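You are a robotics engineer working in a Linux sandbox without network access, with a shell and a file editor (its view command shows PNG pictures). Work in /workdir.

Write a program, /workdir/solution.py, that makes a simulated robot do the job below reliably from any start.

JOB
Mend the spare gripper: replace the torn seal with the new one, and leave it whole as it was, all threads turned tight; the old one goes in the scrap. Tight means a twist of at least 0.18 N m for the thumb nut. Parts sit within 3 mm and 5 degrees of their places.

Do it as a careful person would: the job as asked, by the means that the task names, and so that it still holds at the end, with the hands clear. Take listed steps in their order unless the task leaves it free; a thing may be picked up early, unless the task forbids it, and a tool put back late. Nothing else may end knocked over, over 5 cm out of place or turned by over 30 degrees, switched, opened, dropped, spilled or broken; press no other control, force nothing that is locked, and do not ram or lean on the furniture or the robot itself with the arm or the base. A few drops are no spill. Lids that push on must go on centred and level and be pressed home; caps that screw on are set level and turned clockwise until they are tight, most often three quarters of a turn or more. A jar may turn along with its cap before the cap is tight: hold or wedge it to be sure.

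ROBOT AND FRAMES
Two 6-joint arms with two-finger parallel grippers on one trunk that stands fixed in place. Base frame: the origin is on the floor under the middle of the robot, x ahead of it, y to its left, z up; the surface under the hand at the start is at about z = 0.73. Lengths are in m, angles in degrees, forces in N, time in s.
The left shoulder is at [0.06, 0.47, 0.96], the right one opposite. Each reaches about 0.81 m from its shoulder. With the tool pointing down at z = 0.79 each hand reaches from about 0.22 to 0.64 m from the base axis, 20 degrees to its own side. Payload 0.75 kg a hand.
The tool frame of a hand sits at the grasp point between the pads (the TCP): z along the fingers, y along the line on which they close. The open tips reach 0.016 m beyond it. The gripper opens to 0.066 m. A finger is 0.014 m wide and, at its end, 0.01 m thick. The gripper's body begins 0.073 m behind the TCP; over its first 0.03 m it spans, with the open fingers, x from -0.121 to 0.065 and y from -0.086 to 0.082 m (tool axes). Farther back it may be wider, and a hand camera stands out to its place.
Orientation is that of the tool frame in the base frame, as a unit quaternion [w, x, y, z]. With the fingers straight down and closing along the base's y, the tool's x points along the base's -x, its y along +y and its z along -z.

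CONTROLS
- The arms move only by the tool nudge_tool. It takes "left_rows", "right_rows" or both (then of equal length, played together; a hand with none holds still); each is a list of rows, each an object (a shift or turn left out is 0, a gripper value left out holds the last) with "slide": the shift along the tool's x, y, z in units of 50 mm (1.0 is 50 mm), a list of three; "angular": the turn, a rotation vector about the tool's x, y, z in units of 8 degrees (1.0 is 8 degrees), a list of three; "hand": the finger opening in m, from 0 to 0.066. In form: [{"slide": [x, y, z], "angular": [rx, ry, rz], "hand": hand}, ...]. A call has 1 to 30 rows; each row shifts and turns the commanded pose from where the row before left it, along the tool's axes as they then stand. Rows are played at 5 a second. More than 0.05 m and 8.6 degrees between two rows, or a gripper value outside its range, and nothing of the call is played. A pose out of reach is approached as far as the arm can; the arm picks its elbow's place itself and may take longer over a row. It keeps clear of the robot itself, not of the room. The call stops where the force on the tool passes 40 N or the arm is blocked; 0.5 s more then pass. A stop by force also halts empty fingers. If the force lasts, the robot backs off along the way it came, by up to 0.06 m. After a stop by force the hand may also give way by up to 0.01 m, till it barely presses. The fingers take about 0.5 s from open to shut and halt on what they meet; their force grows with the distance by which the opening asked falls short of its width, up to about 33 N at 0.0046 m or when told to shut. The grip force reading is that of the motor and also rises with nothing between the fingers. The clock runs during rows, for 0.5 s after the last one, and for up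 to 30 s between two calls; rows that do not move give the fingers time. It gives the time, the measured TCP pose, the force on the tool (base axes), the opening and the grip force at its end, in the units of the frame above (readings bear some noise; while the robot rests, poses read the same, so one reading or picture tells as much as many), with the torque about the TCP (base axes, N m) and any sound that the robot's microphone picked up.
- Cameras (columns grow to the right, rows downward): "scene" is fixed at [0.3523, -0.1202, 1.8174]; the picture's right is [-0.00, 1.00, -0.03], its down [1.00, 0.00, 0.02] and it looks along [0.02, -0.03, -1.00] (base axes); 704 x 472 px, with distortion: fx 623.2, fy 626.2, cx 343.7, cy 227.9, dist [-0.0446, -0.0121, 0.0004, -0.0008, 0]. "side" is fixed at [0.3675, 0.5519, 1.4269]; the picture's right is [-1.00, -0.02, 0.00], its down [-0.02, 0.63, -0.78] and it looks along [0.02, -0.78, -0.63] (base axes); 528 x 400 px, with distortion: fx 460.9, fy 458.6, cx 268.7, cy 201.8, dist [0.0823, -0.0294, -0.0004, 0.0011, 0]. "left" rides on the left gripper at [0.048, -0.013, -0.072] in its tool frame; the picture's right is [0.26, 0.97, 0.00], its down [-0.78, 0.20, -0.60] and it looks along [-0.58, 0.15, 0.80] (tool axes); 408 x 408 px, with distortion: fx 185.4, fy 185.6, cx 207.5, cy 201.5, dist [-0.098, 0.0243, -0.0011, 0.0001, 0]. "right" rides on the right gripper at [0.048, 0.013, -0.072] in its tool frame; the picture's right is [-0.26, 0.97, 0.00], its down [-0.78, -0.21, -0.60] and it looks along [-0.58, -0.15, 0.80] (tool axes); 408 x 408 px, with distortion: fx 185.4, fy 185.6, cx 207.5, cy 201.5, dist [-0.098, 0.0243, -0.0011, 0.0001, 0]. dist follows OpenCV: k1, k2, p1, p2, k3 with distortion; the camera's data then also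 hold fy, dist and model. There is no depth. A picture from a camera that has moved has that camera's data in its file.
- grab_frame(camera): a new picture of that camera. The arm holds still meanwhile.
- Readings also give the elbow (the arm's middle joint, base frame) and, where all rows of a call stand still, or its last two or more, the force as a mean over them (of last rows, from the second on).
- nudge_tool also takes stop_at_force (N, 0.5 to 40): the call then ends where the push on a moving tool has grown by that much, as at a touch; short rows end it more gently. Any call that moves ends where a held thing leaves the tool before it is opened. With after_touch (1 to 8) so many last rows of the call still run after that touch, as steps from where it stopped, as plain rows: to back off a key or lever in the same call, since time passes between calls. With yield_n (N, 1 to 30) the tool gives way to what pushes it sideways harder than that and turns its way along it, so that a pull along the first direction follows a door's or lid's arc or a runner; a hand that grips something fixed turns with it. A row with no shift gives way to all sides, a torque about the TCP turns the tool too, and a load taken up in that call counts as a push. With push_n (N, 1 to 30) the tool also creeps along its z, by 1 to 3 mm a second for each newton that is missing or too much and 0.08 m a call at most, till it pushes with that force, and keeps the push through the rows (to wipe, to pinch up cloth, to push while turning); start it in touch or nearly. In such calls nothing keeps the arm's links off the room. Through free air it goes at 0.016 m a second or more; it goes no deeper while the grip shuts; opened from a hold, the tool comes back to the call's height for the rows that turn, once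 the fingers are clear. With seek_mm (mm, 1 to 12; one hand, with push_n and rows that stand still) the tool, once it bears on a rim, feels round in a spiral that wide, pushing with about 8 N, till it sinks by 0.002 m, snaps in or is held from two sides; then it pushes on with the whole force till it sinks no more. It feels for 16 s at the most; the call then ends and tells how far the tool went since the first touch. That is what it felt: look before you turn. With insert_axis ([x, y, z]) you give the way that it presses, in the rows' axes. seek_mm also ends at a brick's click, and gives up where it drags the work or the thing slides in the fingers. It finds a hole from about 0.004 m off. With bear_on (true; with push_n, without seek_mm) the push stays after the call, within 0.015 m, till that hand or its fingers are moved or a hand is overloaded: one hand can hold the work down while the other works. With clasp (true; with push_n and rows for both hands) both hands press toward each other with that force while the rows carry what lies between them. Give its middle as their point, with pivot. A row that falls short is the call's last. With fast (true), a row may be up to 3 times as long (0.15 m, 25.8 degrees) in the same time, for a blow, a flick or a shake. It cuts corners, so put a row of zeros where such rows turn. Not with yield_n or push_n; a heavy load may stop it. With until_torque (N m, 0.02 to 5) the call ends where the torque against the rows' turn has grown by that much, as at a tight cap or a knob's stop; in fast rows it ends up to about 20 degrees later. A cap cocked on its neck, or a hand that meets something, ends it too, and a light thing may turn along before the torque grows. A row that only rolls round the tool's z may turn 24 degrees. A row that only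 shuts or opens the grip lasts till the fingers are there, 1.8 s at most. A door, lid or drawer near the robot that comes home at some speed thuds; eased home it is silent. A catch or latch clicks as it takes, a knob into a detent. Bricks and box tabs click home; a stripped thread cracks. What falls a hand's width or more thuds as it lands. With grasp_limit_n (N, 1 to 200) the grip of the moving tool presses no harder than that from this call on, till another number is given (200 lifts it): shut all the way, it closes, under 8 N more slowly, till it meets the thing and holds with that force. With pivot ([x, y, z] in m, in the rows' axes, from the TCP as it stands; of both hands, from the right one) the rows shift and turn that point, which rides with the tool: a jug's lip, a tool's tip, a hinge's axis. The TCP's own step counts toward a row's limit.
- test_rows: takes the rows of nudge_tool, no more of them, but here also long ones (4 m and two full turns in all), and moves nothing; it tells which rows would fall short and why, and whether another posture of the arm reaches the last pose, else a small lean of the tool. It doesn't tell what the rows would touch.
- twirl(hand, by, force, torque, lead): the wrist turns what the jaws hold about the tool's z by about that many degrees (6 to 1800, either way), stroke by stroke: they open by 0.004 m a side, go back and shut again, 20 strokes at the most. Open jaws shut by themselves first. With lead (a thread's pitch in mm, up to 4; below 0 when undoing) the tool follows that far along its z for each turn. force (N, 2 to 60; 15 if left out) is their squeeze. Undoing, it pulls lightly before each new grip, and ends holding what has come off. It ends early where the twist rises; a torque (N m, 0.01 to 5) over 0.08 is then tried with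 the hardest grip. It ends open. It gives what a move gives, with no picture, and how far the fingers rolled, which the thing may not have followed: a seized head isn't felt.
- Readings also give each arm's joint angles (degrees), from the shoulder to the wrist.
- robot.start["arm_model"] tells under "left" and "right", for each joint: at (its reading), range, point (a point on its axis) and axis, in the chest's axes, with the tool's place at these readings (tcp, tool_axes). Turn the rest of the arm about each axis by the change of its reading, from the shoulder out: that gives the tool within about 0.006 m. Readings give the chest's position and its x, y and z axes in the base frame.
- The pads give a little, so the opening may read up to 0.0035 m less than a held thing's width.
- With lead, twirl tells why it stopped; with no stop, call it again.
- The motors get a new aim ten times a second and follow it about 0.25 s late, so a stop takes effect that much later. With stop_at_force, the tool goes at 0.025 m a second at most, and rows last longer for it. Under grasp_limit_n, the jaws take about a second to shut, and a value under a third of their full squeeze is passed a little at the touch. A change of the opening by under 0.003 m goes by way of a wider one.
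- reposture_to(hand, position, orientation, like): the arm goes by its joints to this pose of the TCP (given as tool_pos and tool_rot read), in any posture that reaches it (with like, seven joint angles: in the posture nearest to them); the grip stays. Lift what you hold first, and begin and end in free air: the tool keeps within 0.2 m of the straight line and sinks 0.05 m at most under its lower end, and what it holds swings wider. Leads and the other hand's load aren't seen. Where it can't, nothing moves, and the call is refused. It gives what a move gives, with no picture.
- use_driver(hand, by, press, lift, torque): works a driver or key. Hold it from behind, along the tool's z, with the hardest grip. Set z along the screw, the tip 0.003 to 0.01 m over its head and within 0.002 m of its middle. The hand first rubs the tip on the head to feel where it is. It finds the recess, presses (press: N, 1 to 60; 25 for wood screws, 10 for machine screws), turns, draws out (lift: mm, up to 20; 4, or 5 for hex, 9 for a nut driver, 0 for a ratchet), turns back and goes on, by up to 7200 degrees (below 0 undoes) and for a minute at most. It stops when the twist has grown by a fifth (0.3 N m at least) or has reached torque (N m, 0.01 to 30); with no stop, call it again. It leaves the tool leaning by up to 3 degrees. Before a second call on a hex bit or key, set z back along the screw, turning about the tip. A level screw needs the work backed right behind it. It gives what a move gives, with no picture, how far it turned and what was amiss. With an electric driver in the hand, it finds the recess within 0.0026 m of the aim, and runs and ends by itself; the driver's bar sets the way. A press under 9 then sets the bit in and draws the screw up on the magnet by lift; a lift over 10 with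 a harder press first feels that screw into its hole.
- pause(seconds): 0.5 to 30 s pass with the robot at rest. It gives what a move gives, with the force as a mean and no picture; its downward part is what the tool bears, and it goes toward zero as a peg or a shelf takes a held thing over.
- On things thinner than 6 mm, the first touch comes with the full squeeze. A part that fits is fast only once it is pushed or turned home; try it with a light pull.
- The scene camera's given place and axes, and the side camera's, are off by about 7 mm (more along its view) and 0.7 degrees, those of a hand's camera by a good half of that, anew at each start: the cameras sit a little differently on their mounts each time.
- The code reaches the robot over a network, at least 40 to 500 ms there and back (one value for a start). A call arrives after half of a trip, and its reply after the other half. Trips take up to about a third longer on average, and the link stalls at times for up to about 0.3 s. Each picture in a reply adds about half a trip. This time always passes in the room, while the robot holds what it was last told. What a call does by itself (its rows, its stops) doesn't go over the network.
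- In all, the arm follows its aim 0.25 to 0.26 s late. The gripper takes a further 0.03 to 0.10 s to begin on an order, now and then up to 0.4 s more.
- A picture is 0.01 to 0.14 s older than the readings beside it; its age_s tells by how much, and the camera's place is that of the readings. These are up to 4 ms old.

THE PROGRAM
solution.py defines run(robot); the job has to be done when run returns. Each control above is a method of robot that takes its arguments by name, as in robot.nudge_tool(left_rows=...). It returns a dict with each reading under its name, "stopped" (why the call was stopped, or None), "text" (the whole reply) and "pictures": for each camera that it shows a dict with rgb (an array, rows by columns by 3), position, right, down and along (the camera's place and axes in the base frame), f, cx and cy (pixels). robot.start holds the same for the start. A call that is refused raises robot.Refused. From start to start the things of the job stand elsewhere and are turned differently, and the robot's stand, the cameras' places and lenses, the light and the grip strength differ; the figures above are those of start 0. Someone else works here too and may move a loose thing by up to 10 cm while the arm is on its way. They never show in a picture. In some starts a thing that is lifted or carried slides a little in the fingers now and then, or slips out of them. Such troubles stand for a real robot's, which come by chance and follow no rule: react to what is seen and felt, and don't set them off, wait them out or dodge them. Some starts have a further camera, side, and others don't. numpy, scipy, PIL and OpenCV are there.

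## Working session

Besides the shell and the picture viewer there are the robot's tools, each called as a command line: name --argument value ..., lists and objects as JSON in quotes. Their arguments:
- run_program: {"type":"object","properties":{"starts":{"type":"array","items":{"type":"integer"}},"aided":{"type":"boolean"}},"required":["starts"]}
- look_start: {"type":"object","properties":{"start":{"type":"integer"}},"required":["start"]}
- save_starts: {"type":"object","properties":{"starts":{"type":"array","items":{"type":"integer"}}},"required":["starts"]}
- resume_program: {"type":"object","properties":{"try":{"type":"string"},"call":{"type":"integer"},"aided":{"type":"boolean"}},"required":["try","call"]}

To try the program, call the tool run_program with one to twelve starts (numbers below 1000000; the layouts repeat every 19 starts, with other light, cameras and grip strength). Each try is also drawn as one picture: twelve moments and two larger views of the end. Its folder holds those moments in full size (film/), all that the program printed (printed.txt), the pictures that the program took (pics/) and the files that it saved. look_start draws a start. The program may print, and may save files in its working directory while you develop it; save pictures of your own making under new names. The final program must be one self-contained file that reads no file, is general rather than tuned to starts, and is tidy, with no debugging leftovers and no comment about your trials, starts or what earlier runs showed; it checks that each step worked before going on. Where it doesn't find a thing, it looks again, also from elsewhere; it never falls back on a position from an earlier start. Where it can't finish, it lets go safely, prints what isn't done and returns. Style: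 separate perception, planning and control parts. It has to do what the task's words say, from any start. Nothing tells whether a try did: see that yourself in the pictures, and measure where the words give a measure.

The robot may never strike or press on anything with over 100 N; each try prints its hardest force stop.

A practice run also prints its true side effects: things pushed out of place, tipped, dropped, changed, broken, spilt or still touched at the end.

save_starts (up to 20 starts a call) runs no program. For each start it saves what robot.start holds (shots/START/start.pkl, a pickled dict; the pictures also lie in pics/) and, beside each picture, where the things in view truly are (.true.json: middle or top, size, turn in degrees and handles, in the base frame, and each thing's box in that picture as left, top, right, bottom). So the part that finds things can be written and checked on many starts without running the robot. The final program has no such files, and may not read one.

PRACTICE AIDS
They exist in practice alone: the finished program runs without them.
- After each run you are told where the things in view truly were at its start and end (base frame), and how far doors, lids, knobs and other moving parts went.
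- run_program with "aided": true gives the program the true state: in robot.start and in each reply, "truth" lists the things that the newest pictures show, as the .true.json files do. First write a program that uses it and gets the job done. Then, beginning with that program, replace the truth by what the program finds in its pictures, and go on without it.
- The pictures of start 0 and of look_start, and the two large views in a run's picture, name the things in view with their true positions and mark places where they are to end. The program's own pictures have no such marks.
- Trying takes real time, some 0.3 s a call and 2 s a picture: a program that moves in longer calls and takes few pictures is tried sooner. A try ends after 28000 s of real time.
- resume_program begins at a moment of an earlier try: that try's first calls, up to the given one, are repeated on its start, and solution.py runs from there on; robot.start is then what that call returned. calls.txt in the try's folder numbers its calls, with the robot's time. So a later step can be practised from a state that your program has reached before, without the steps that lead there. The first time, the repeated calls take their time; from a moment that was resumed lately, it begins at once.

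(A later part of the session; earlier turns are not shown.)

View /workdir/tmp/m.png

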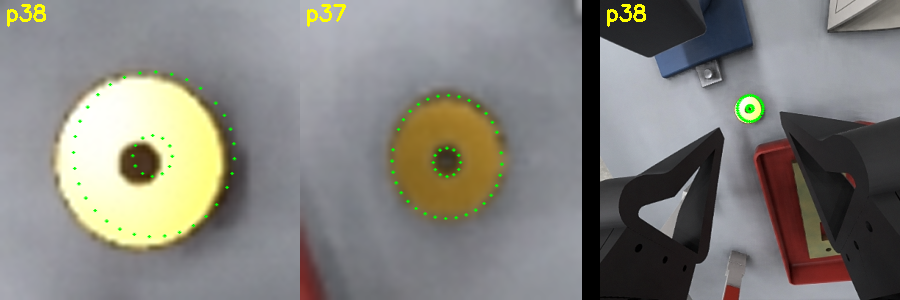

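```bash
cd /workdir; wc -l src/*; cat src/a_geometry.py src/b_vision.py
```

```text
    95 src/a_geometry.py
   399 src/b_vision.py
   168 src/c_models.py
    94 src/d_calibration.py
   146 src/d_world.py
   218 src/d_zeyes.py
    86 src/e_kinematics.py
   314 src/f_planning.py
   211 src/g_arm.py
   264 src/h_skills.py
   132 src/z_job.py
  2127 total
from functools import lru_cache

import cv2
import numpy as np
from scipy.spatial import ConvexHull
from scipy.spatial.transform import Rotation

MM = 1e-3
DEG = np.pi / 180


# ----------------------------------------------------------------------------
# Rigid transforms
# ----------------------------------------------------------------------------

def pose(position=(0, 0, 0), rotation=None):
    T = np.eye(4)
    T[:3, 3] = position
    if rotation is not None:
        T[:3, :3] = rotation
    return T


def rot(vector):
    return cv2.Rodrigues(np.array(vector, float))[0]


def rotvec(R):
    return Rotation.from_matrix(R).as_rotvec()


def shift(x=0.0, y=0.0, z=0.0):
    return pose((x, y, z))


def turn(x=0.0, y=0.0, z=0.0):
    return pose(rotation=rot((x, y, z)))


def inv(T):
    return pose(-T[:3, :3].T @ T[:3, 3], T[:3, :3].T)


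def apply(T, points):
    return np.asarray(points) @ T[:3, :3].T + T[:3, 3]


def step(twist):
    """The transform that shifts by twist[:3] and turns by twist[3:]."""
    return pose(twist[:3], rot(twist[3:]))


def gap(A, B):
    """The twist, in A's own axes, that leads from A to B."""
    D = inv(A) @ B
    return np.r_[D[:3, 3], rotvec(D[:3, :3])]


def skew(v):
    return np.array([[0, -v[2], v[1]], [v[2], 0, -v[0]], [-v[1], v[0], 0]])


def adjoint(T):
    """Maps a twist given in frame T to the frame that T is given in."""
    R = T[:3, :3]
    return np.block([[R, skew(T[:3, 3]) @ R], [np.zeros((3, 3)), R]])


def unit(v):
    v = np.asarray(v, float)
    return v / (np.linalg.norm(v, axis=-1, keepdims=True) + 1e-12)


def wrap(angle, period=2 * np.pi):
    return (angle + period / 2) % period - period / 2


def yaw_of(T):
    return np.arctan2(T[1, 0] - T[0, 1], T[0, 0] + T[1, 1])


def tilt_of(T):
    return np.arccos(np.clip(T[2, 2], -1, 1))


def upright(position, yaw=0.0):
    return pose(position, rot((0, 0, yaw)))


def spread(shift_mm, turn_deg):
    """A diagonal pose covariance from standard deviations."""
    return np.diag(np.r_[np.broadcast_to(shift_mm, 3) * MM, np.broadcast_to(turn_deg, 3) * DEG] ** 2)


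FLIP = turn(y=np.pi)


# ----------------------------------------------------------------------------
# Perception: pictures, shapes and the edge fit
# ----------------------------------------------------------------------------

class Picture:
    """One camera picture with its lens and the pose that was reported for it."""

    def __init__(self, data):
        self.rgb = np.ascontiguousarray(data["rgb"][:, :, :3], np.uint8)
        self.height, self.width = self.rgb.shape[:2]
        self.K = np.array([[data["f"], 0, data["cx"]], [0, data.get("fy", data["f"]), data["cy"]], [0, 0, 1.0]])
        self.dist = np.array(data.get("dist", np.zeros(5)), float)
        axes = np.array([data["right"], data["down"], data["along"]], float).T
        self.reported = pose(data["position"], Rotation.from_matrix(axes).as_matrix())
        self.lab = self._balanced_lab()
        smooth = cv2.GaussianBlur(self.lab, (0, 0), 0.6)
        self.dx = cv2.Scharr(smooth, cv2.CV_32F, 1, 0, scale=1 / 32)
        self.dy = cv2.Scharr(smooth, cv2.CV_32F, 0, 1, scale=1 / 32)

    def _balanced_lab(self):
        """Lab colours, scaled so that the bench and the walls come out a fixed neutral grey."""
        rgb = self.rgb.astype(np.float32) / 255
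        flat = rgb[::3, ::3].reshape(-1, 3)
        top, low = flat.max(1), flat.min(1)
        plain = (top - low < 0.33 * top) & (top < 0.98) & (top > 0.45 * np.percentile(top, 90))
        grey = np.median(flat[plain] if plain.sum() > 50 else flat, 0) + 1e-3
        self.balanced = rgb * (0.62 / grey).astype(np.float32)
        return cv2.cvtColor(np.clip(self.balanced, 0, 1), cv2.COLOR_RGB2Lab)

    def project(self, points):
        """Pixels of points given in the camera's frame."""
        z = np.maximum(points[..., 2], 1e-4)
        x, y = np.clip(points[..., 0] / z, -3, 3), np.clip(points[..., 1] / z, -3, 3)
        k1, k2, p1, p2, k3 = self.dist
        r2 = x * x + y * y
        bounded = np.minimum(r2, 2.0 * (self.width / self.K[0, 0]) ** 2 / 3)
        radial = 1 + bounded * (k1 + bounded * (k2 + bounded * k3))
        u = x * radial + 2 * p1 * x * y + p2 * (r2 + 2 * x * x)
        v = y * radial + 2 * p2 * x * y + p1 * (r2 + 2 * y * y)
        return np.stack([u * self.K[0, 0] + self.K[0, 2], v * self.K[1, 1] + self.K[1, 2]], -1)

    def rays(self, pixels):
        """Directions (z = 1) in the camera's frame through the given pixels."""
        pixels = np.asarray(pixels, float).reshape(-1, 1, 2)
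        stop = (cv2.TERM_CRITERIA_COUNT, 20, 0)
        xy = cv2.undistortPointsIter(pixels, self.K, self.dist, None, None, stop)[:, 0]
        return np.c_[xy, np.ones(len(xy))]

    def inside(self, pixels, border=2):
        u, v = pixels[..., 0], pixels[..., 1]
        return (u > border) & (v > border) & (u < self.width - 1 - border) & (v < self.height - 1 - border)

    @staticmethod
    def sample(image, pixels):
        grid = np.atleast_3d(pixels.T).T.astype(np.float32) if pixels.ndim == 2 else pixels.astype(np.float32)
        values = cv2.remap(image, grid[..., 0], grid[..., 1], cv2.INTER_LINEAR, borderMode=cv2.BORDER_REPLICATE)
        return values[0] if pixels.ndim == 2 else values


# What an edge looks like: the direction, in Lab, in which the inside differs from the outside.
ANY = (0.0, 0.0, 0.0)
DARK = (-1.0, 0.0, 0.0)
LIGHT = (1.0, 0.0, 0.0)
YELLOW = (0.0, 0.1, 1.0)
BLUE = (0.0, 0.0, -1.0)
NAVY = (-0.7, 0.0, -0.7)
RED = (0.0, 1.0, 0.3)


class Shape:
    """Edge samples of a rigid thing, and the convex solids with which it hides others."""

    FIELDS = ("point", "tangent", "face", "wall", "outward", "look", "outline_only", "crease_only", "weight")

    def __init__(self):
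        self.samples = {name: [] for name in self.FIELDS}
        self.solids = []
        self.corners = []

    def add(self, point, tangent, face, wall, outward=None, look=ANY, only=None, weight=1.0):
        """Edge points between two faces; `outward` leads away from the side that `look` describes."""
        count = len(point)
        outward = wall if outward is None else outward
        for name, value in zip(self.FIELDS[:6], (point, unit(tangent), unit(face), unit(wall), unit(outward), look)):
            self.samples[name].append(np.broadcast_to(np.asarray(value, float), (count, 3)))
        for name, value in zip(self.FIELDS[6:], (only == "outline", only == "crease", weight)):
            self.samples[name].append(np.full(count, value))

    def line(self, a, b, face, wall, pitch=2.5 * MM, **options):
        a, b = np.asarray(a, float), np.asarray(b, float)
        count = max(2, round(float(np.linalg.norm(b - a)) / pitch))
        t = (np.arange(count)[:, None] + 1) / (count + 1)
        self.add(a + t * (b - a), b - a, face, wall, **options)

    def circle(self, centre, radius, up, hole=False, count=32, **options):
        angle = (np.arange(count) + 0.5) * 2 * np.pi / count
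        radial = np.c_[np.cos(angle), np.sin(angle), np.zeros(count)]
        wall = -radial if hole else radial
        face = np.array([0, 0, up])
        self.add(np.asarray(centre) + radius * radial, np.cross([0, 0, 1], radial), face,
                 face if hole else wall, outward=-wall if hole else None, **options)

    def opening(self, centre, half_x, half_y, **options):
        """The rim of a rectangular hole in a face that looks up."""
        signs = np.array([[1, 1, 0], [-1, 1, 0], [-1, -1, 0], [1, -1, 0]])
        corner = np.asarray(centre) + signs * [half_x, half_y, 0]
        for k in range(4):
            outward = signs[k] + signs[(k + 1) % 4]
            self.line(corner[k], corner[(k + 1) % 4], (0, 0, 1), (0, 0, 1), outward=outward, **options)

    def solid(self, corners):
        corners = np.asarray(corners, float)
        self.solids.append(np.unique(np.round(ConvexHull(corners).equations, 7), axis=0))
        self.corners.append(corners)

    def block(self, low, high, z0, z1, top=None, edges="tsb", hides=True, **options):
        """A box, or with `top` a tapered one; `edges` picks its top, side and bottom edges."""
        def ring(lo, hi, z):
            return np.array([[hi[0], hi[1], z], [lo[0], hi[1], z], [lo[0], lo[1], z], [hi[0], lo[1], z]])
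        under, over = ring(low, high, z0), ring(*(top or (low, high)), z1)
        walls = [np.cross(under[(k + 1) % 4] - under[k], over[k] - under[k]) for k in range(4)]
        for k in range(4):
            following = (k + 1) % 4
            if "t" in edges:
                self.line(over[k], over[following], (0, 0, 1), walls[k], **options)
            if "b" in edges:
                self.line(under[k], under[following], (0, 0, -1), walls[k], **options)
            if "s" in edges:
                self.line(under[k], over[k], walls[k - 1], walls[k], **options)
        if hides:
            self.solid(np.r_[under, over])

    def cylinder(self, centre, radius, z0, z1):
        angle = np.arange(12) * np.pi / 6
        ring = np.asarray(centre) + radius * np.c_[np.cos(angle), np.sin(angle)]
        self.solid(np.r_[np.c_[ring, np.full(12, z0)], np.c_[ring, np.full(12, z1)]])

    def include(self, other, T=np.eye(4), edges=True):
        if edges:
            for name in self.FIELDS:
                value = getattr(other, name)
                if name == "point":
                    value = apply(T, value)
                elif name in ("tangent", "face", "wall", "outward"):
                    value = value @ T[:3, :3].T
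                self.samples[name].append(value)
        for corners in other.corners:
            self.solid(apply(T, corners))
        return self

    def done(self):
        for name, parts in self.samples.items():
            setattr(self, name, np.concatenate(parts) if parts else np.zeros((0, 3)))
        most = max(map(len, self.solids))
        self.planes = np.array([np.resize(planes, (most, 4)) for planes in self.solids], np.float32).transpose(1, 0, 2)
        return self

    def thinned(self, count):
        """A copy with at most so many samples."""
        thin = Shape()
        thin.planes = self.planes
        for name in self.FIELDS:
            setattr(thin, name, getattr(self, name)[::len(self.point) // count + 1])
        return thin

    def hides(self, eye, points, margin=0.0):
        """Which of the points cannot be seen from the eye; all in the shape's frame."""
        start = np.float32(self.planes[..., :3] @ eye + self.planes[..., 3] - margin)[..., None]
        rate = self.planes[..., :3] @ np.float32(points - eye).T + np.float32(1e-12)
        crossing = -start / rate
        enter = np.where(rate < 0, crossing, 0).max(0)
        leave = np.where(rate < 0, 1, crossing).min(0)
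        return (np.maximum(enter, 0) < np.minimum(leave, 1)).any(0)


class Outline:
    """The visible edge samples of a shape at pose T in the camera's frame, and how they move with it."""

    def __init__(self, picture, shape, T, blockers=(), spacing=1.5):
        eye = inv(T)[:3, 3]
        sight = unit(eye - shape.point)
        front_face = np.sum(sight * shape.face, 1) > 0
        front_wall = np.sum(sight * shape.wall, 1) > 0
        keep = front_face | front_wall
        keep &= ~(shape.outline_only & front_face & front_wall)
        keep &= ~(shape.crease_only & (front_face != front_wall))
        seen = apply(T, shape.point)
        pixel = picture.project(seen)
        keep &= picture.inside(pixel, 3) & (seen[:, 2] > 0.01)
        index = np.flatnonzero(keep)
        index = index[~shape.hides(eye, shape.point[index], -0.15 * MM)]
        for blocker, place, margin in blockers:
            back = inv(place)
            index = index[~blocker.hides(back[:3, 3], apply(back, seen[index]), margin)]
        R, point = T[:3, :3], shape.point[index]
        seen, pixel = seen[index], pixel[index]
        lens = np.stack([(picture.project(seen + 1e-5 * axis) - pixel) / 1e-5 for axis in R.T], -1)

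        def flow(direction):
            return np.einsum("nij,nj->ni", lens, direction[index])

        along = flow(shape.tangent)
        normal = unit(along[:, ::-1] * [1, -1])
        outline = (front_face != front_wall)[index, None]
        away = np.where(outline, flow(shape.face + shape.wall), flow(shape.outward))
        normal *= np.where(np.sum(normal * away, 1) < 0, -1, 1)[:, None]
        pull = np.einsum("ni,nij->nj", normal, lens)
        self.index, self.pixel, self.normal = index, pixel, normal
        self.jacobian = np.c_[pull, np.cross(point, pull)]
        self.look = shape.look[index]
        self.weight = shape.weight[index] * np.clip(np.linalg.norm(along, axis=1) * 2.5 * MM / spacing, 0.1, 1)


class EdgeEvidence:
    """Colour steps found across each sample of an outline, within `reach` pixels."""

    PITCH = 0.5
    FAINT, CLEAR = 0.8, 3.0

    def __init__(self, picture, outline, reach):
        self.outline = outline
        self.offset = np.arange(-reach, reach + 0.01, self.PITCH)
        normal = outline.normal[:, None]
        tangent = normal[..., ::-1] * [1, -1]
        grid = outline.pixel[:, None] + self.offset[None, :, None] * normal
        dx = sum(picture.sample(picture.dx, grid + side * tangent) for side in (-0.7, 0.7)) / 2
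        dy = sum(picture.sample(picture.dy, grid + side * tangent) for side in (-0.7, 0.7)) / 2
        across = dx * normal[..., :1] + dy * normal[..., 1:]
        lengthwise = dx * tangent[..., :1] + dy * tangent[..., 1:]
        look = outline.look[:, None]
        free = ~outline.look.any(1)[:, None]
        strength = np.where(free, np.linalg.norm(across, axis=2), -np.sum(across * look, 2))
        askew = np.where(free, np.linalg.norm(lengthwise, axis=2), np.abs(np.sum(lengthwise * look, 2)))
        before, here, after = strength[:, :-2], strength[:, 1:-1], strength[:, 2:]
        peak = (here > before) & (here >= after) & (here > self.FAINT)
        straight = np.clip(2 - 3.5 * askew[:, 1:-1] / np.maximum(here, 1e-6), 0, 1)
        excess = np.maximum(here - self.FAINT, 0)
        quality = np.where(peak, straight * excess / (excess + self.CLEAR), 0)
        where = self.offset[1:-1] + self.PITCH * 0.5 * (before - after) / np.minimum(before - 2 * here + after, -1e-9)
        best = np.argsort(-quality, 1)[:, :max(3, int(reach // 2) + 2)]
        self.quality = np.take_along_axis(quality, best, 1)
        self.where = np.where(self.quality > 0, np.take_along_axis(where, best, 1), 1e3)

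    def support(self, moved, sigma):
        """Support from each candidate step when the samples have moved so many pixels."""
        return self.quality * np.exp(-0.5 * ((self.where - moved[..., None]) / sigma) ** 2)

    def score(self, moved, sigma):
        return np.log1p(self.support(moved, sigma).max(-1) / 0.15) @ self.outline.weight

    def equations(self, moved, sigma):
        """Weights and aims (pixels) of the samples for one step of the robust fit."""
        support = self.support(moved, sigma)
        share = support / (support.sum(1, keepdims=True) + 0.1)
        total = share.sum(1)
        return total * self.outline.weight, (share * self.where).sum(1) / np.maximum(total, 1e-9)


class Fit:
    """A shape's pose in the camera's frame, its covariance and how well the picture bears it out."""

    def __init__(self, T, covariance, information=np.zeros((6, 6)), match=0.0, count=0.0, score=0.0):
        self.T, self.covariance, self.information = T, covariance, information
        self.match, self.count, self.score = match, count, score


EDGE_NOISE = 0.9


def settle_edges(evidence, twist, prior_twist, prior_information, sigmas):
    """Robust least squares on linearised edges; returns the twist and the edges' information."""
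    J = evidence.outline.jacobian
    for sigma in sigmas:
        weight, aim = evidence.equations(J @ twist, sigma)
        weight = weight / max(EDGE_NOISE, sigma) ** 2
        information = J.T @ (J * weight[:, None])
        twist = np.linalg.solve(information + prior_information,
                                J.T @ (weight * aim) + prior_information @ prior_twist)
    return twist, information


def polish(picture, shape, T, prior, prior_information, blockers, rounds=2):
    """Draws the shape onto the nearest edges."""
    for _ in range(rounds):
        outline = Outline(picture, shape, T, blockers)
        if len(outline.index) < 6:
            return None
        evidence = EdgeEvidence(picture, outline, 3.5)
        twist, information = settle_edges(evidence, np.zeros(6), gap(T, prior), prior_information, (1.0, 0.8, 0.6, 0.6))
        T = T @ step(twist)
    moved = outline.jacobian @ twist
    off = gap(prior, T)
    count = outline.weight.sum()
    match = (evidence.support(moved, 0.8).max(1) > 0.12) @ outline.weight / count
    score = 0.5 * (evidence.score(moved, 0.7) - 0.35 * count) - 0.5 * off @ prior_information @ off
    return Fit(T, np.linalg.inv(information + prior_information), information, match, count, score)


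def fit_shape(picture, shape, prior, covariance, blockers=(), tries=4):
    """The most likely pose of a shape near a prior one, both in the camera's frame; None if out of sight."""
    outline = Outline(picture, shape, prior, blockers)
    if len(outline.index) < 6:
        return None
    J = outline.jacobian
    prior_information = np.linalg.inv(covariance)
    doubt = np.percentile(np.sqrt(np.einsum("ni,ij,nj->n", J, covariance, J)), 80)
    evidence = EdgeEvidence(picture, outline, float(np.clip(np.ceil(2.5 * doubt + 2), 4, 16)))
    normal = np.random.default_rng(0).standard_normal((300, 6))
    normal[0] = 0
    twists = normal @ np.linalg.cholesky(covariance).T
    coarse = float(np.clip(0.4 * doubt, 1.0, 2.5))
    ranking = np.argsort(-(0.5 * evidence.score(twists @ J.T, coarse) - 0.25 * np.sum(normal ** 2, 1)))
    found = []
    for k in [0, *ranking[:3 * tries]]:
        twist, _ = settle_edges(evidence, twists[k], np.zeros(6), prior_information, np.geomspace(coarse, 0.7, 6))
        found.append((0.5 * evidence.score(J @ twist, 0.8) - 0.5 * twist @ prior_information @ twist, twist))
    distinct = []
    for _, twist in sorted(found, key=lambda entry: -entry[0]):
        if all(np.abs(J @ (twist - other)).max() > 1.0 for other in distinct):
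            distinct.append(twist)
    fits = [polish(picture, shape, prior @ step(twist), prior, prior_information, blockers)
            for twist in distinct[:tries]]
    return max((fit for fit in fits if fit), key=lambda fit: fit.score, default=None)


class TopView(Picture):
    """A picture redrawn on the table's plane, as if its camera had looked straight down."""

    CELL = 2 * MM
    WAYS = 16

    def __init__(self, picture, camera, level, low, high):
        eye = camera[:3, 3]
        x, y = np.meshgrid(np.arange(low[0], high[0], self.CELL), np.arange(low[1], high[1], self.CELL), indexing="ij")
        seen = apply(inv(camera), np.stack([x, y, np.full_like(x, level)], -1))
        pixel = picture.project(seen)
        self.valid = picture.inside(pixel) & (seen[..., 2] > 0.02)
        self.grain = np.linalg.norm(seen, axis=2) ** 1.5 / np.sqrt(eye[2] - level) / picture.K[0, 0]
        self.camera = pose(eye, [[0, 1, 0], [1, 0, 0], [0, 0, -1]])
        self.height, self.width = x.shape
        focal, (row, column) = (eye[2] - level) / self.CELL, (eye[:2] - low) / self.CELL
        self.K = np.array([[focal, 0, column], [0, focal, row], [0, 0, 1]])
        self.lab = picture.sample(cv2.GaussianBlur(picture.lab, (0, 0), 0.6), pixel)
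        smooth = cv2.GaussianBlur(self.lab, (0, 0), 0.7)
        gain = np.clip(self.grain / self.CELL, 1, 3).astype(np.float32)[..., None]
        self.dx = cv2.Scharr(smooth, cv2.CV_32F, 1, 0, scale=1 / 32) * gain
        self.dy = cv2.Scharr(smooth, cv2.CV_32F, 0, 1, scale=1 / 32) * gain

    def project(self, points):
        return points[..., :2] / np.maximum(points[..., 2:], 1e-4) * self.K[0, 0] + self.K[:2, 2]

    def inside(self, pixels, border=0):
        return np.ones(pixels.shape[:-1], bool)

    def answers(self, look, slack):
        """For each way that an edge with this look may face, how well each cell speaks for one nearby."""
        maps = []
        for angle in np.arange(self.WAYS) * 2 * np.pi / self.WAYS:
            c, s = np.float32([np.cos(angle), np.sin(angle)])
            across, lengthwise = self.dx * c + self.dy * s, self.dy * c - self.dx * s
            if any(look):
                strength, askew = -across @ np.float32(look), np.abs(lengthwise @ np.float32(look))
            else:
                strength, askew = np.linalg.norm(across, axis=2), np.linalg.norm(lengthwise, axis=2)
            excess = np.maximum(strength - 0.7, 0)
            quality = excess / (excess + 1.5) * np.clip(2 - 3.2 * askew / np.maximum(strength, 1e-6), 0, 1)
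            maps.append(cv2.GaussianBlur(cv2.dilate(quality, disc(slack / self.CELL)), (0, 0), 0.8))
        clutter = cv2.blur(np.mean(maps, 0), (15, 15))
        return (np.array(maps) - clutter - 0.15) * self.valid


def disc(radius):
    side = 2 * int(round(radius)) + 1
    return cv2.getStructuringElement(cv2.MORPH_ELLIPSE, (side, side))


def sweep(top, shape, rests, tiles, slack):
    """Slides a shape, in each of the rests, over the tiles; returns the best pose on each, best first."""
    shape = shape.thinned(260)
    looks, layer = np.unique(shape.look, axis=0, return_inverse=True)
    maps = np.concatenate([top.answers(look, slack) for look in looks])
    back, found = inv(top.camera), []
    for centre, half in tiles:
        steps = np.arange(-half, half + 1e-6, 1.5 * slack)
        for rest in rests:
            T = shift(*centre) @ rest
            outline = Outline(top, shape, back @ T)
            index, normal = outline.index, outline.normal
            way = np.round(np.arctan2(normal[:, 1], normal[:, 0]) * top.WAYS / (2 * np.pi)).astype(int) % top.WAYS
            moved = top.K[0, 0] / apply(back @ T, shape.point[index])[:, 2:] * steps
            columns, rows = np.round(outline.pixel.T[..., None] + moved).astype(int)
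            votes = maps[(layer.ravel()[index] * top.WAYS + way)[:, None, None],
                         np.clip(rows, 0, top.height - 1)[:, :, None], np.clip(columns, 0, top.width - 1)[:, None]]
            score = np.tensordot(outline.weight / (outline.weight.sum() + 1e-9), votes, 1)
            row, column = np.unravel_index(score.argmax(), score.shape)
            found.append((score[row, column], shift(steps[row], steps[column]) @ T))
    return [T for _, T in sorted(found, key=lambda entry: -entry[0])]
```

```bash
cd /workdir; cat src/c_models.py src/d_calibration.py src/d_world.py
```

```text
# ----------------------------------------------------------------------------
# Perception: what the things look like
# ----------------------------------------------------------------------------
# Every thing has its frame in the middle of its underside, with its length along y.

BODY_TOP, SEAL_THICK, PLATE_THICK = 112 * MM, 10 * MM, 9 * MM
PLATE_TOP = BODY_TOP + SEAL_THICK + PLATE_THICK
STUD_Y, STUD_RADIUS, STUD_TOP = 63 * MM, 2.9 * MM, 142.5 * MM
POST_Y, POST_HALF, POST_TOP = 24 * MM, 5.9 * MM, 148.8 * MM
NUT_RADIUS, NUT_HIGH, NUT_NECK, NUT_COLLAR, NUT_TRAVEL = 12.5 * MM, 16 * MM, 7 * MM, 4 * MM, 6.2 * MM
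NUT_THREAD = 6.2 * 2 * np.pi
FINGER_SOCKET, FINGER_HIGH = 26.2 * MM, 78.5 * MM
BLOCK_HIGH, TRAY_FLOOR = 14 * MM, 3.5 * MM
TABLE = 0.73
TIP_REACH = 16 * MM
OPEN = 0.066


def mm(*values):
    return np.array(values, float) * MM


def jaws_shape(width):
    """The robot's own fingers in the tool's frame, with the edges that the hand's camera sees."""
    shape = Shape()
    for side in (1, -1):
        def at(x, y, z):
            return mm(x, side * y, z) + (0, side * width / 2, 0)
        near, far, inner, back = at(8.6, 0, 15.6), at(-1.7, 0, 15.6), at(-23.1, 5.75, -45), at(14.3, 14.6, -15)
        facing = (0.5, 0, -1)
        shape.line(near, far, facing, facing, outward=(0, -side, 0), look=DARK, pitch=1 * MM)
        shape.line(far, inner, facing, facing, outward=(0, -side, 0), look=DARK, pitch=1.5 * MM)
        shape.line(near, back, facing, facing, outward=(1, 0, 0), look=DARK, pitch=1.5 * MM)
        shape.solid([near, far, inner, at(-28, 7, -60), at(18, 24, -33), at(20, 7, -60), at(22, 36, -50),
                     at(-20, 36, -50), at(22, 30, -68), at(-28, 30, -68)])
    return shape.done()


def finger_shape():
    shape = Shape()
    shape.block(mm(-12.9, -12), mm(12.9, 12), 0, FINGER_SOCKET)
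    shape.block(mm(-10, -12.2), mm(10, 7.8), FINGER_SOCKET, FINGER_HIGH, top=(mm(-10, -12.2), mm(10, -4.2)), edges="ts")
    shape.block(mm(-8.6, -14.9), mm(8.6, -12.2), 50.2 * MM, 78.1 * MM, look=RED, only="outline", pitch=1.5 * MM)
    return shape.done()


def nut_shape():
    shape = Shape()
    for height, up in ((NUT_HIGH, 1), (NUT_COLLAR, -1)):
        shape.circle((0, 0, height), NUT_RADIUS, up, look=YELLOW, only="outline")
    for height, up in ((NUT_HIGH, 1), (0, -1)):
        shape.circle((0, 0, height), 3.1 * MM, up, hole=True, look=NAVY, count=12)
    shape.circle((0, 0, 0), NUT_NECK, -1, count=20)
    shape.cylinder((0, 0), NUT_RADIUS, NUT_COLLAR, NUT_HIGH)
    shape.cylinder((0, 0), NUT_NECK, 0, NUT_COLLAR)
    return shape.done()


def slab_shape(half, thick, look, hole_look):
    """A cover plate or a seal, with two slots and two holes."""
    shape = Shape()
    if look == ANY:
        shape.block(-half, half, 0, thick, edges="t")
    else:
        shape.block(-half, half, 0, thick, look=look, only="outline")
    for end in (1, -1):
        shape.opening((0, end * 26.95 * MM, thick), 7.7 * MM, 17.1 * MM, look=hole_look, pitch=1.5 * MM)
        shape.circle((0, end * STUD_Y, thick), 4.1 * MM, 1, hole=True, look=hole_look, count=20)
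    return shape.done()


def stand_shape():
    """The foot and the body of the spare gripper."""
    shape = Shape()
    shape.block(mm(-50.5, -70.5), mm(50.5, 70.5), 0, 5.4 * MM, edges="tb", look=NAVY, only="outline")
    shape.block(mm(-23.5, -74.6), mm(23.5, 74.6), 52.7 * MM, BODY_TOP - 2 * MM, only="outline")
    for end in (1, -1):
        post = np.array([0, end * POST_Y])
        shape.block(post - POST_HALF, post + POST_HALF, BODY_TOP, POST_TOP, edges="t", pitch=1.5 * MM)
        shape.circle((0, end * STUD_Y, STUD_TOP - 1.3 * MM), STUD_RADIUS, 1, only="outline", count=12)
        shape.cylinder((0, end * STUD_Y), STUD_RADIUS, BODY_TOP, STUD_TOP - 1.3 * MM)
        shape.solid(box(12 * MM, 11 * MM, 0, 5 * MM, (0, end * 82 * MM)))
    shape.cylinder((0, 0), 31 * MM, 5 * MM, 22 * MM)
    shape.cylinder((0, 0), 24 * MM, 22 * MM, 53 * MM)
    return shape.done()


def tray_shape():
    shape = Shape()
    shape.block(mm(-60, -105), mm(60, 105), 0, 30 * MM, edges="tb", look=RED, only="outline", pitch=4 * MM)
    return shape.done()


def box(half_x, half_y, z0, z1, centre=(0, 0)):
    return np.array([[centre[0] + i * half_x, centre[1] + j * half_y, z] for i in (-1, 1) for j in (-1, 1)
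                     for z in (z0, z1)])


def lattice(xs, ys, zs):
    return np.stack(np.meshgrid(xs, ys, zs, indexing="ij"), -1).reshape(-1, 3)


def is_blue(lab):
    return lab[..., 2] < -26


def is_olive(lab):
    return (lab[..., 2] > 11) & (lab[..., 1] < 0)


def is_brass(lab):
    return (lab[..., 2] > 15) & (np.abs(lab[..., 1] - 4) < 14)


def is_red(lab):
    return lab[..., 1] > 22


def is_pale(lab):
    return (np.hypot(lab[..., 1], lab[..., 2]) < 15) & (lab[..., 0] > 22)


def is_pale_or_red(lab):
    return is_pale(lab) | (lab[..., 1] > 10)


class Kind:
    """A sort of thing: its shape, its colour at some points, its symmetry and the ways in which it can lie."""

    def __init__(self, shape, colour, skin, symmetry, falls=(), leans=(), body=None):
        self.shape, self.colour, self.skin, self.symmetry = shape, colour, skin, symmetry
        self.body = body or shape.corners
        self.hull = np.concatenate(self.body)
        self.middle = (self.hull.min(0) + self.hull.max(0)) / 2
        self.radius = np.linalg.norm((self.hull - self.middle)[:, :2], axis=1).max()
        self.slab = self.radius > 0.05
        self.alike = [turn(z=2 * np.pi * k / symmetry) for k in range(symmetry)]
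        self.rests = [self.resting(angles) for angles in [(0, 0), *falls]]
        self.leans = [self.resting(angles) for angles in leans]

    def resting(self, angles):
        """The pose that is turned so about x and y, has its middle over the origin and touches the ground."""
        T = turn(*np.array(angles) * DEG)
        return shift(*-apply(T, self.middle)[:2], -apply(T, self.hull)[:, 2].min()) @ T

    def turned(self, rest):
        """The rest at each turn about the upright that looks different, in steps fine enough for a sweep."""
        period = 2 * np.pi / (self.symmetry if abs(rest[2, 2]) > 0.999 else 1)
        stride = min(15 * DEG, 9 * MM / np.linalg.norm(apply(rest, self.hull)[:, :2], axis=1).max())
        return [turn(z=yaw) @ rest for yaw in np.arange(-period / 2, period / 2, stride)]


SLAB_LEANS = [(14, 0), (28, 0), (45, 0), (62, 0), (0, 25), (0, 50), (0, 75), (12, 25), (12, -25)]
SLAB_SKIN = lattice(mm(-18, 18), mm(-66, -44, -22, 0, 22, 44, 66), [PLATE_THICK])
PLATE = Kind(slab_shape(mm(27.8, 77.7), PLATE_THICK, ANY, DARK), is_pale, SLAB_SKIN, 2, leans=SLAB_LEANS)
NEW_SEAL = Kind(slab_shape(mm(27, 77), SEAL_THICK, BLUE, YELLOW), is_blue, SLAB_SKIN, 2, leans=SLAB_LEANS)
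TORN_SEAL = Kind(slab_shape(mm(27, 77), SEAL_THICK, YELLOW, ANY), is_olive, SLAB_SKIN, 2, leans=SLAB_LEANS)
NUT = Kind(nut_shape(), is_brass, lattice(mm(-6, 6), mm(-6, 6), mm(7, 13)), 12, falls=[(90, 0), (180, 0)],
           leans=[(155, 0), (25, 0)])
FINGER = Kind(finger_shape(), is_pale_or_red, lattice(mm(-7, 7), mm(0), mm(8, 20, 36)), 1,
              falls=[(0, 90), (0, -90), (87, 0), (-90, 0)], leans=[(-107, 0)])
TRAY = Kind(tray_shape(), is_red, lattice(mm(-50, -25, 0, 25, 50), mm(*range(-90, 91, 30)), [TRAY_FLOOR]), 2,
            body=[box(1.5 * MM, 105 * MM, 0, 30 * MM, mm(x, 0)) for x in (-58.5, 58.5)] +
                 [box(60 * MM, 1.5 * MM, 0, 30 * MM, mm(0, y)) for y in (-103.5, 103.5)])
BLOCK = [box(17 * MM, 60 * MM, 0, BLOCK_HIGH)]
STAND = stand_shape()


# ----------------------------------------------------------------------------
# Perception: where the hands truly are
# ----------------------------------------------------------------------------

class Calibration:
    """Kalman filter over each arm's joint offsets and local error, and the place of the spare gripper."""

    BLOCK = {"left": 0, "right": 12}
    STAND = slice(24, 28)
    LOCAL = spread(1.0, 0.22)
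    JITTER = spread(0.35, 0.06)

    def __init__(self, linkages, angles):
        self.linkages = linkages
        self.state = np.zeros(28)
        self.covariance = np.eye(28)
        self.anchor = {}
        for side, first in self.BLOCK.items():
            lever = linkages[side].jacobian(angles[side])[:3]
            information = np.eye(6) / (2.5 * DEG) ** 2 + lever.T @ lever / (10 * MM) ** 2
            self.covariance[first:first + 6, first:first + 6] = np.linalg.inv(information)
            self.covariance[first + 6:first + 12, first + 6:first + 12] = self.LOCAL
            self.anchor[side] = linkages[side].tool(angles[side])

    def place_stand(self, T):
        self.state[self.STAND] = *T[:3, 3], yaw_of(T)
        self.covariance[self.STAND, :] = self.covariance[:, self.STAND] = 0
        self.covariance[self.STAND, self.STAND] = np.diag([0.05, 0.05, 0.005, 10 * DEG]) ** 2

    def stand(self, state=None):
        x, y, z, yaw = (self.state if state is None else state)[self.STAND]
        return upright((x, y, z), yaw)

    def offsets(self, side):
        return self.state[self.BLOCK[side]:][:6]

    def _local(self, side, read, state):
        """The local error, which fades with the distance from where it was seen."""
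        away = gap(self.anchor[side], read)
        keep = np.exp(-np.linalg.norm(away[:3]) / 0.25 - np.linalg.norm(away[3:]) / (150 * DEG))
        return keep, keep * state[self.BLOCK[side] + 6:][:6]

    def true_tool(self, side, q, state=None):
        state = self.state if state is None else state
        linkage = self.linkages[side]
        T = linkage.tool(q + state[self.BLOCK[side]:][:6])
        _, local = self._local(side, linkage.tool(q), state)
        return pose(T[:3, 3] + local[:3], rot(local[3:]) @ T[:3, :3])

    def angles_for(self, side, T):
        """The angles that the motors read when the tool truly is at T."""
        linkage, offsets = self.linkages[side], self.offsets(side)
        _, local = self._local(side, linkage.tool(linkage.angles(T) - offsets), self.state)
        return linkage.angles(pose(T[:3, 3] - local[:3], rot(-local[3:]) @ T[:3, :3])) - offsets

    def move_anchor(self, side, q):
        read = self.linkages[side].tool(q)
        keep, local = self._local(side, read, self.state)
        part = slice(self.BLOCK[side] + 6, self.BLOCK[side] + 12)
        self.state[part] = local
        self.covariance[part, :] *= keep
        self.covariance[:, part] *= keep
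        self.covariance[part, part] += (1 - keep ** 2) * self.LOCAL
        self.anchor[side] = read

    def _linearise(self, side, q, mount, state):
        def seen(values):
            return inv(self.true_tool(side, q, values) @ mount) @ self.stand(values)
        T = seen(state)
        slope = np.zeros((6, 28))
        for k in [*range(self.BLOCK[side], self.BLOCK[side] + 12), *range(24, 28)]:
            slope[:, k] = gap(T, seen(state + 1e-4 * np.eye(28)[k])) / 1e-4
        carry = adjoint(inv(mount @ T))
        return T, slope, carry @ self.JITTER @ carry.T

    def expect(self, side, q, mount):
        """The spare gripper's expected pose in a hand camera's frame, and its covariance."""
        self.move_anchor(side, q)
        T, slope, jitter = self._linearise(side, q, mount, self.state)
        return T, slope @ self.covariance @ slope.T + jitter

    def update(self, side, q, mount, fit):
        self.move_anchor(side, q)
        state = self.state.copy()
        noise = np.linalg.inv(fit.information + np.linalg.inv(spread(200, 60)))
        for _ in range(3):
            T, slope, jitter = self._linearise(side, q, mount, state)
            gain = self.covariance @ slope.T @ np.linalg.inv(slope @ self.covariance @ slope.T + jitter + noise)
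            state = self.state + gain @ (gap(T, fit.T) + slope @ (state - self.state))
        self.state = state
        self.covariance -= gain @ slope @ self.covariance
        self.covariance = (self.covariance + self.covariance.T) / 2


# ----------------------------------------------------------------------------
# Perception: what lies where on the bench
# ----------------------------------------------------------------------------

CELL = TopView.CELL
MAP_LOW, MAP_HIGH = np.array([0.1, -0.8]), np.array([0.8, 0.8])
MAP_SHAPE = tuple(np.ceil((MAP_HIGH - MAP_LOW) / CELL - 1e-6).astype(int))


def cells(points):
    """Rows and columns of the bench's map under the points."""
    index = np.round((points[..., :2] - MAP_LOW) / CELL).astype(int)
    return np.clip(index[..., 0], 0, MAP_SHAPE[0] - 1), np.clip(index[..., 1], 0, MAP_SHAPE[1] - 1)


def map_pixels(points):
    return ((points[:, :2] - MAP_LOW) / CELL)[:, ::-1]


def paint(image, pixels, value, margin):
    """Fills the hull of the pixels, grown by the margin."""
    angles = np.arange(8) * np.pi / 4
    grown = np.clip(pixels, -3000, 3000)[:, None] + margin / CELL * np.c_[np.cos(angles), np.sin(angles)]
    cv2.fillConvexPoly(image, cv2.convexHull(np.round(16 * grown.reshape(-1, 2)).astype(np.int32)), value, shift=4)


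class Thing:
    """A loose thing or a part of the spare gripper. `loose` is its pose in the spare gripper's frame, if it is
    known to lie off its seat."""

    def __init__(self, name, kind, seat=None, seated=False):
        self.name, self.kind, self.seat = name, kind, seat
        self.seated = self.fast = seated
        self.turned = NUT_THREAD * (kind is NUT)
        self.loose = self.last_seen = self.spot = None


class Bench:
    """The spare gripper, the loose things and the bare table between them."""

    def __init__(self, calibration):
        self.calibration = calibration
        ends = (1, -1)
        self.fingers = [Thing("finger", FINGER, upright((0, end * POST_Y, PLATE_TOP + MM), (end < 0) * np.pi), True)
                        for end in ends]
        self.nuts = [Thing("thumb nut", NUT, shift(0, end * STUD_Y, PLATE_TOP), True) for end in ends]
        self.plate = Thing("cover plate", PLATE, shift(z=BODY_TOP + SEAL_THICK), True)
        self.torn = Thing("torn seal", TORN_SEAL, shift(z=BODY_TOP), True)
        self.seal = Thing("new seal", NEW_SEAL, shift(z=BODY_TOP))
        self.tray = Thing("scrap tray", TRAY)
        self.things = [*self.fingers, *self.nuts, self.plate, self.torn, self.seal, self.tray]
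        self.block = None
        self.seen, self.plain, self.bare = np.zeros((3, *MAP_SHAPE), bool)
        self.strange = np.zeros(MAP_SHAPE, np.float32)

    @property
    def stand(self):
        return self.calibration.stand()

    @property
    def level(self):
        return self.stand[2, 3]

    def seat_of(self, thing):
        """Where a part sits on the spare gripper; a nut that is not screwed down sits on the stud's tip."""
        return shift(z=NUT_TRAVEL * (thing.kind is NUT and not thing.fast)) @ thing.seat

    def where(self, thing):
        """A thing's pose in the base frame, or None if it is not known."""
        T = self.seat_of(thing) if thing.seated else thing.loose
        return None if T is None else self.stand @ T

    def note(self, thing, T):
        """Takes in where a thing was seen."""
        thing.seated = thing.seat is not None and self.sits(thing, T)
        T = shift(z=self.level - T[2, 3]) @ T if thing is self.tray else T
        thing.loose, thing.last_seen = None if thing.seated else inv(self.stand) @ T, T[:3, 3]
        thing.fast &= thing.seated
        if thing is self.seal and tilt_of(T) < 3 * DEG and abs(T[2, 3] - self.level - BLOCK_HIGH) < 6 * MM:
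            self.block = upright((*thing.loose[:2, 3], 0), yaw_of(thing.loose))

    def lose(self, thing, near):
        thing.seated = thing.fast = False
        thing.loose, thing.last_seen, thing.turned = None, near, 0.0

    def sits(self, thing, T):
        """Whether a part at this pose is on its seat."""
        off = inv(self.stand @ thing.seat) @ T
        rise = off[2, 3] - np.clip(off[2, 3], 0, NUT_TRAVEL * (thing.kind is NUT))
        askew = wrap(yaw_of(off), 2 * np.pi / thing.kind.symmetry) * (thing.kind is not NUT)
        return (np.linalg.norm(off[:2, 3]) < 4 * MM and abs(rise) < 4 * MM and
                max(tilt_of(off), abs(askew)) * thing.kind.radius < 3.5 * MM)

    def height_of(self, thing):
        """How far a thing's lowest point is over the table."""
        return apply(self.where(thing), thing.kind.hull)[:, 2].min() - self.level

    def in_tray(self, thing):
        """The share of a thing's corners that lie within the tray's walls."""
        corners = apply(inv(self.where(self.tray)) @ self.where(thing), thing.kind.hull)
        return np.mean(np.all(np.abs(corners[:, :2]) < TRAY.hull.max(0)[:2] + 2 * MM, 1))

    def assembly(self, without=None):
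        """The shape of the spare gripper as it is now."""
        shape = Shape().include(STAND)
        for thing in self.things:
            if thing.seated and thing is not without:
                shape.include(thing.kind.shape, self.seat_of(thing))
        return shape.done()

    def solids(self, without=None):
        """The corners, in the base frame, of each convex piece of what is known to stand on the table."""
        placed = [(self.stand, STAND.corners), (None if self.block is None else self.stand @ self.block, BLOCK)]
        placed += [(self.where(thing), thing.kind.body) for thing in self.things if thing is not without]
        return [apply(T, corners) for T, body in placed if T is not None for corners in body]

    def add_view(self, top):
        """Notes where a picture shows the bare table, and where it shows something that is not known."""
        light, colour = top.lab[..., 0], np.hypot(top.lab[..., 1], top.lab[..., 2])
        steep = np.sqrt(np.sum(top.dx ** 2 + top.dy ** 2, 2))
        near = top.valid & (top.grain < 4.5 * MM)
        known = np.zeros(MAP_SHAPE, np.uint8)
        tray = self.where(self.tray)
        for corners in self.solids() + ([] if tray is None else [apply(tray, TRAY.hull)]):
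            paint(known, top.project(apply(inv(top.camera), corners)), 1, 12 * MM)
        robot = cv2.dilate(cv2.morphologyEx(np.uint8(light < 36), cv2.MORPH_OPEN, disc(3)), disc(5))
        plain = cv2.erode(np.uint8(near & (light > 40) & (colour < 9) & (steep < 1.6)), disc(2))
        _, labels, stats, _ = cv2.connectedComponentsWithStats(cv2.morphologyEx(plain, cv2.MORPH_OPEN, disc(7)))
        wide = stats[:, cv2.CC_STAT_AREA] * CELL ** 2 > 0.09 ** 2
        self.plain |= cv2.dilate(np.uint8(wide[labels] & (labels > 0)), disc(2)) > 0
        self.seen |= cv2.erode(np.uint8(near), disc(3)).astype(bool) & (known == 0) & (robot == 0)
        labels = cv2.connectedComponents(np.uint8(self.plain | (known > 0)))[1]
        self.bare |= self.plain & (labels == np.bincount(labels[self.plain], minlength=1).argmax())
        self.strange = self.strange_heights()

    def strange_heights(self):
        """Heights for whatever else covers the table, taken to rise steeply from where the bare table ends."""
        strange = cv2.morphologyEx(np.uint8(self.seen & ~self.bare), cv2.MORPH_OPEN, disc(8))
        strange = cv2.morphologyEx(strange, cv2.MORPH_CLOSE, disc(25)) & ~self.bare
        depth = cv2.distanceTransform(cv2.dilate(strange, disc(3)), cv2.DIST_L2, 5)
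        large = cv2.morphologyEx(strange, cv2.MORPH_OPEN, np.ones((35, 35), np.uint8))
        run = np.cumsum(large, 0, np.float32)
        behind = run - np.maximum.accumulate(np.where(large, 0, run), 0)
        return np.minimum(2.2 * CELL * np.maximum(depth, behind), 0.28)
```

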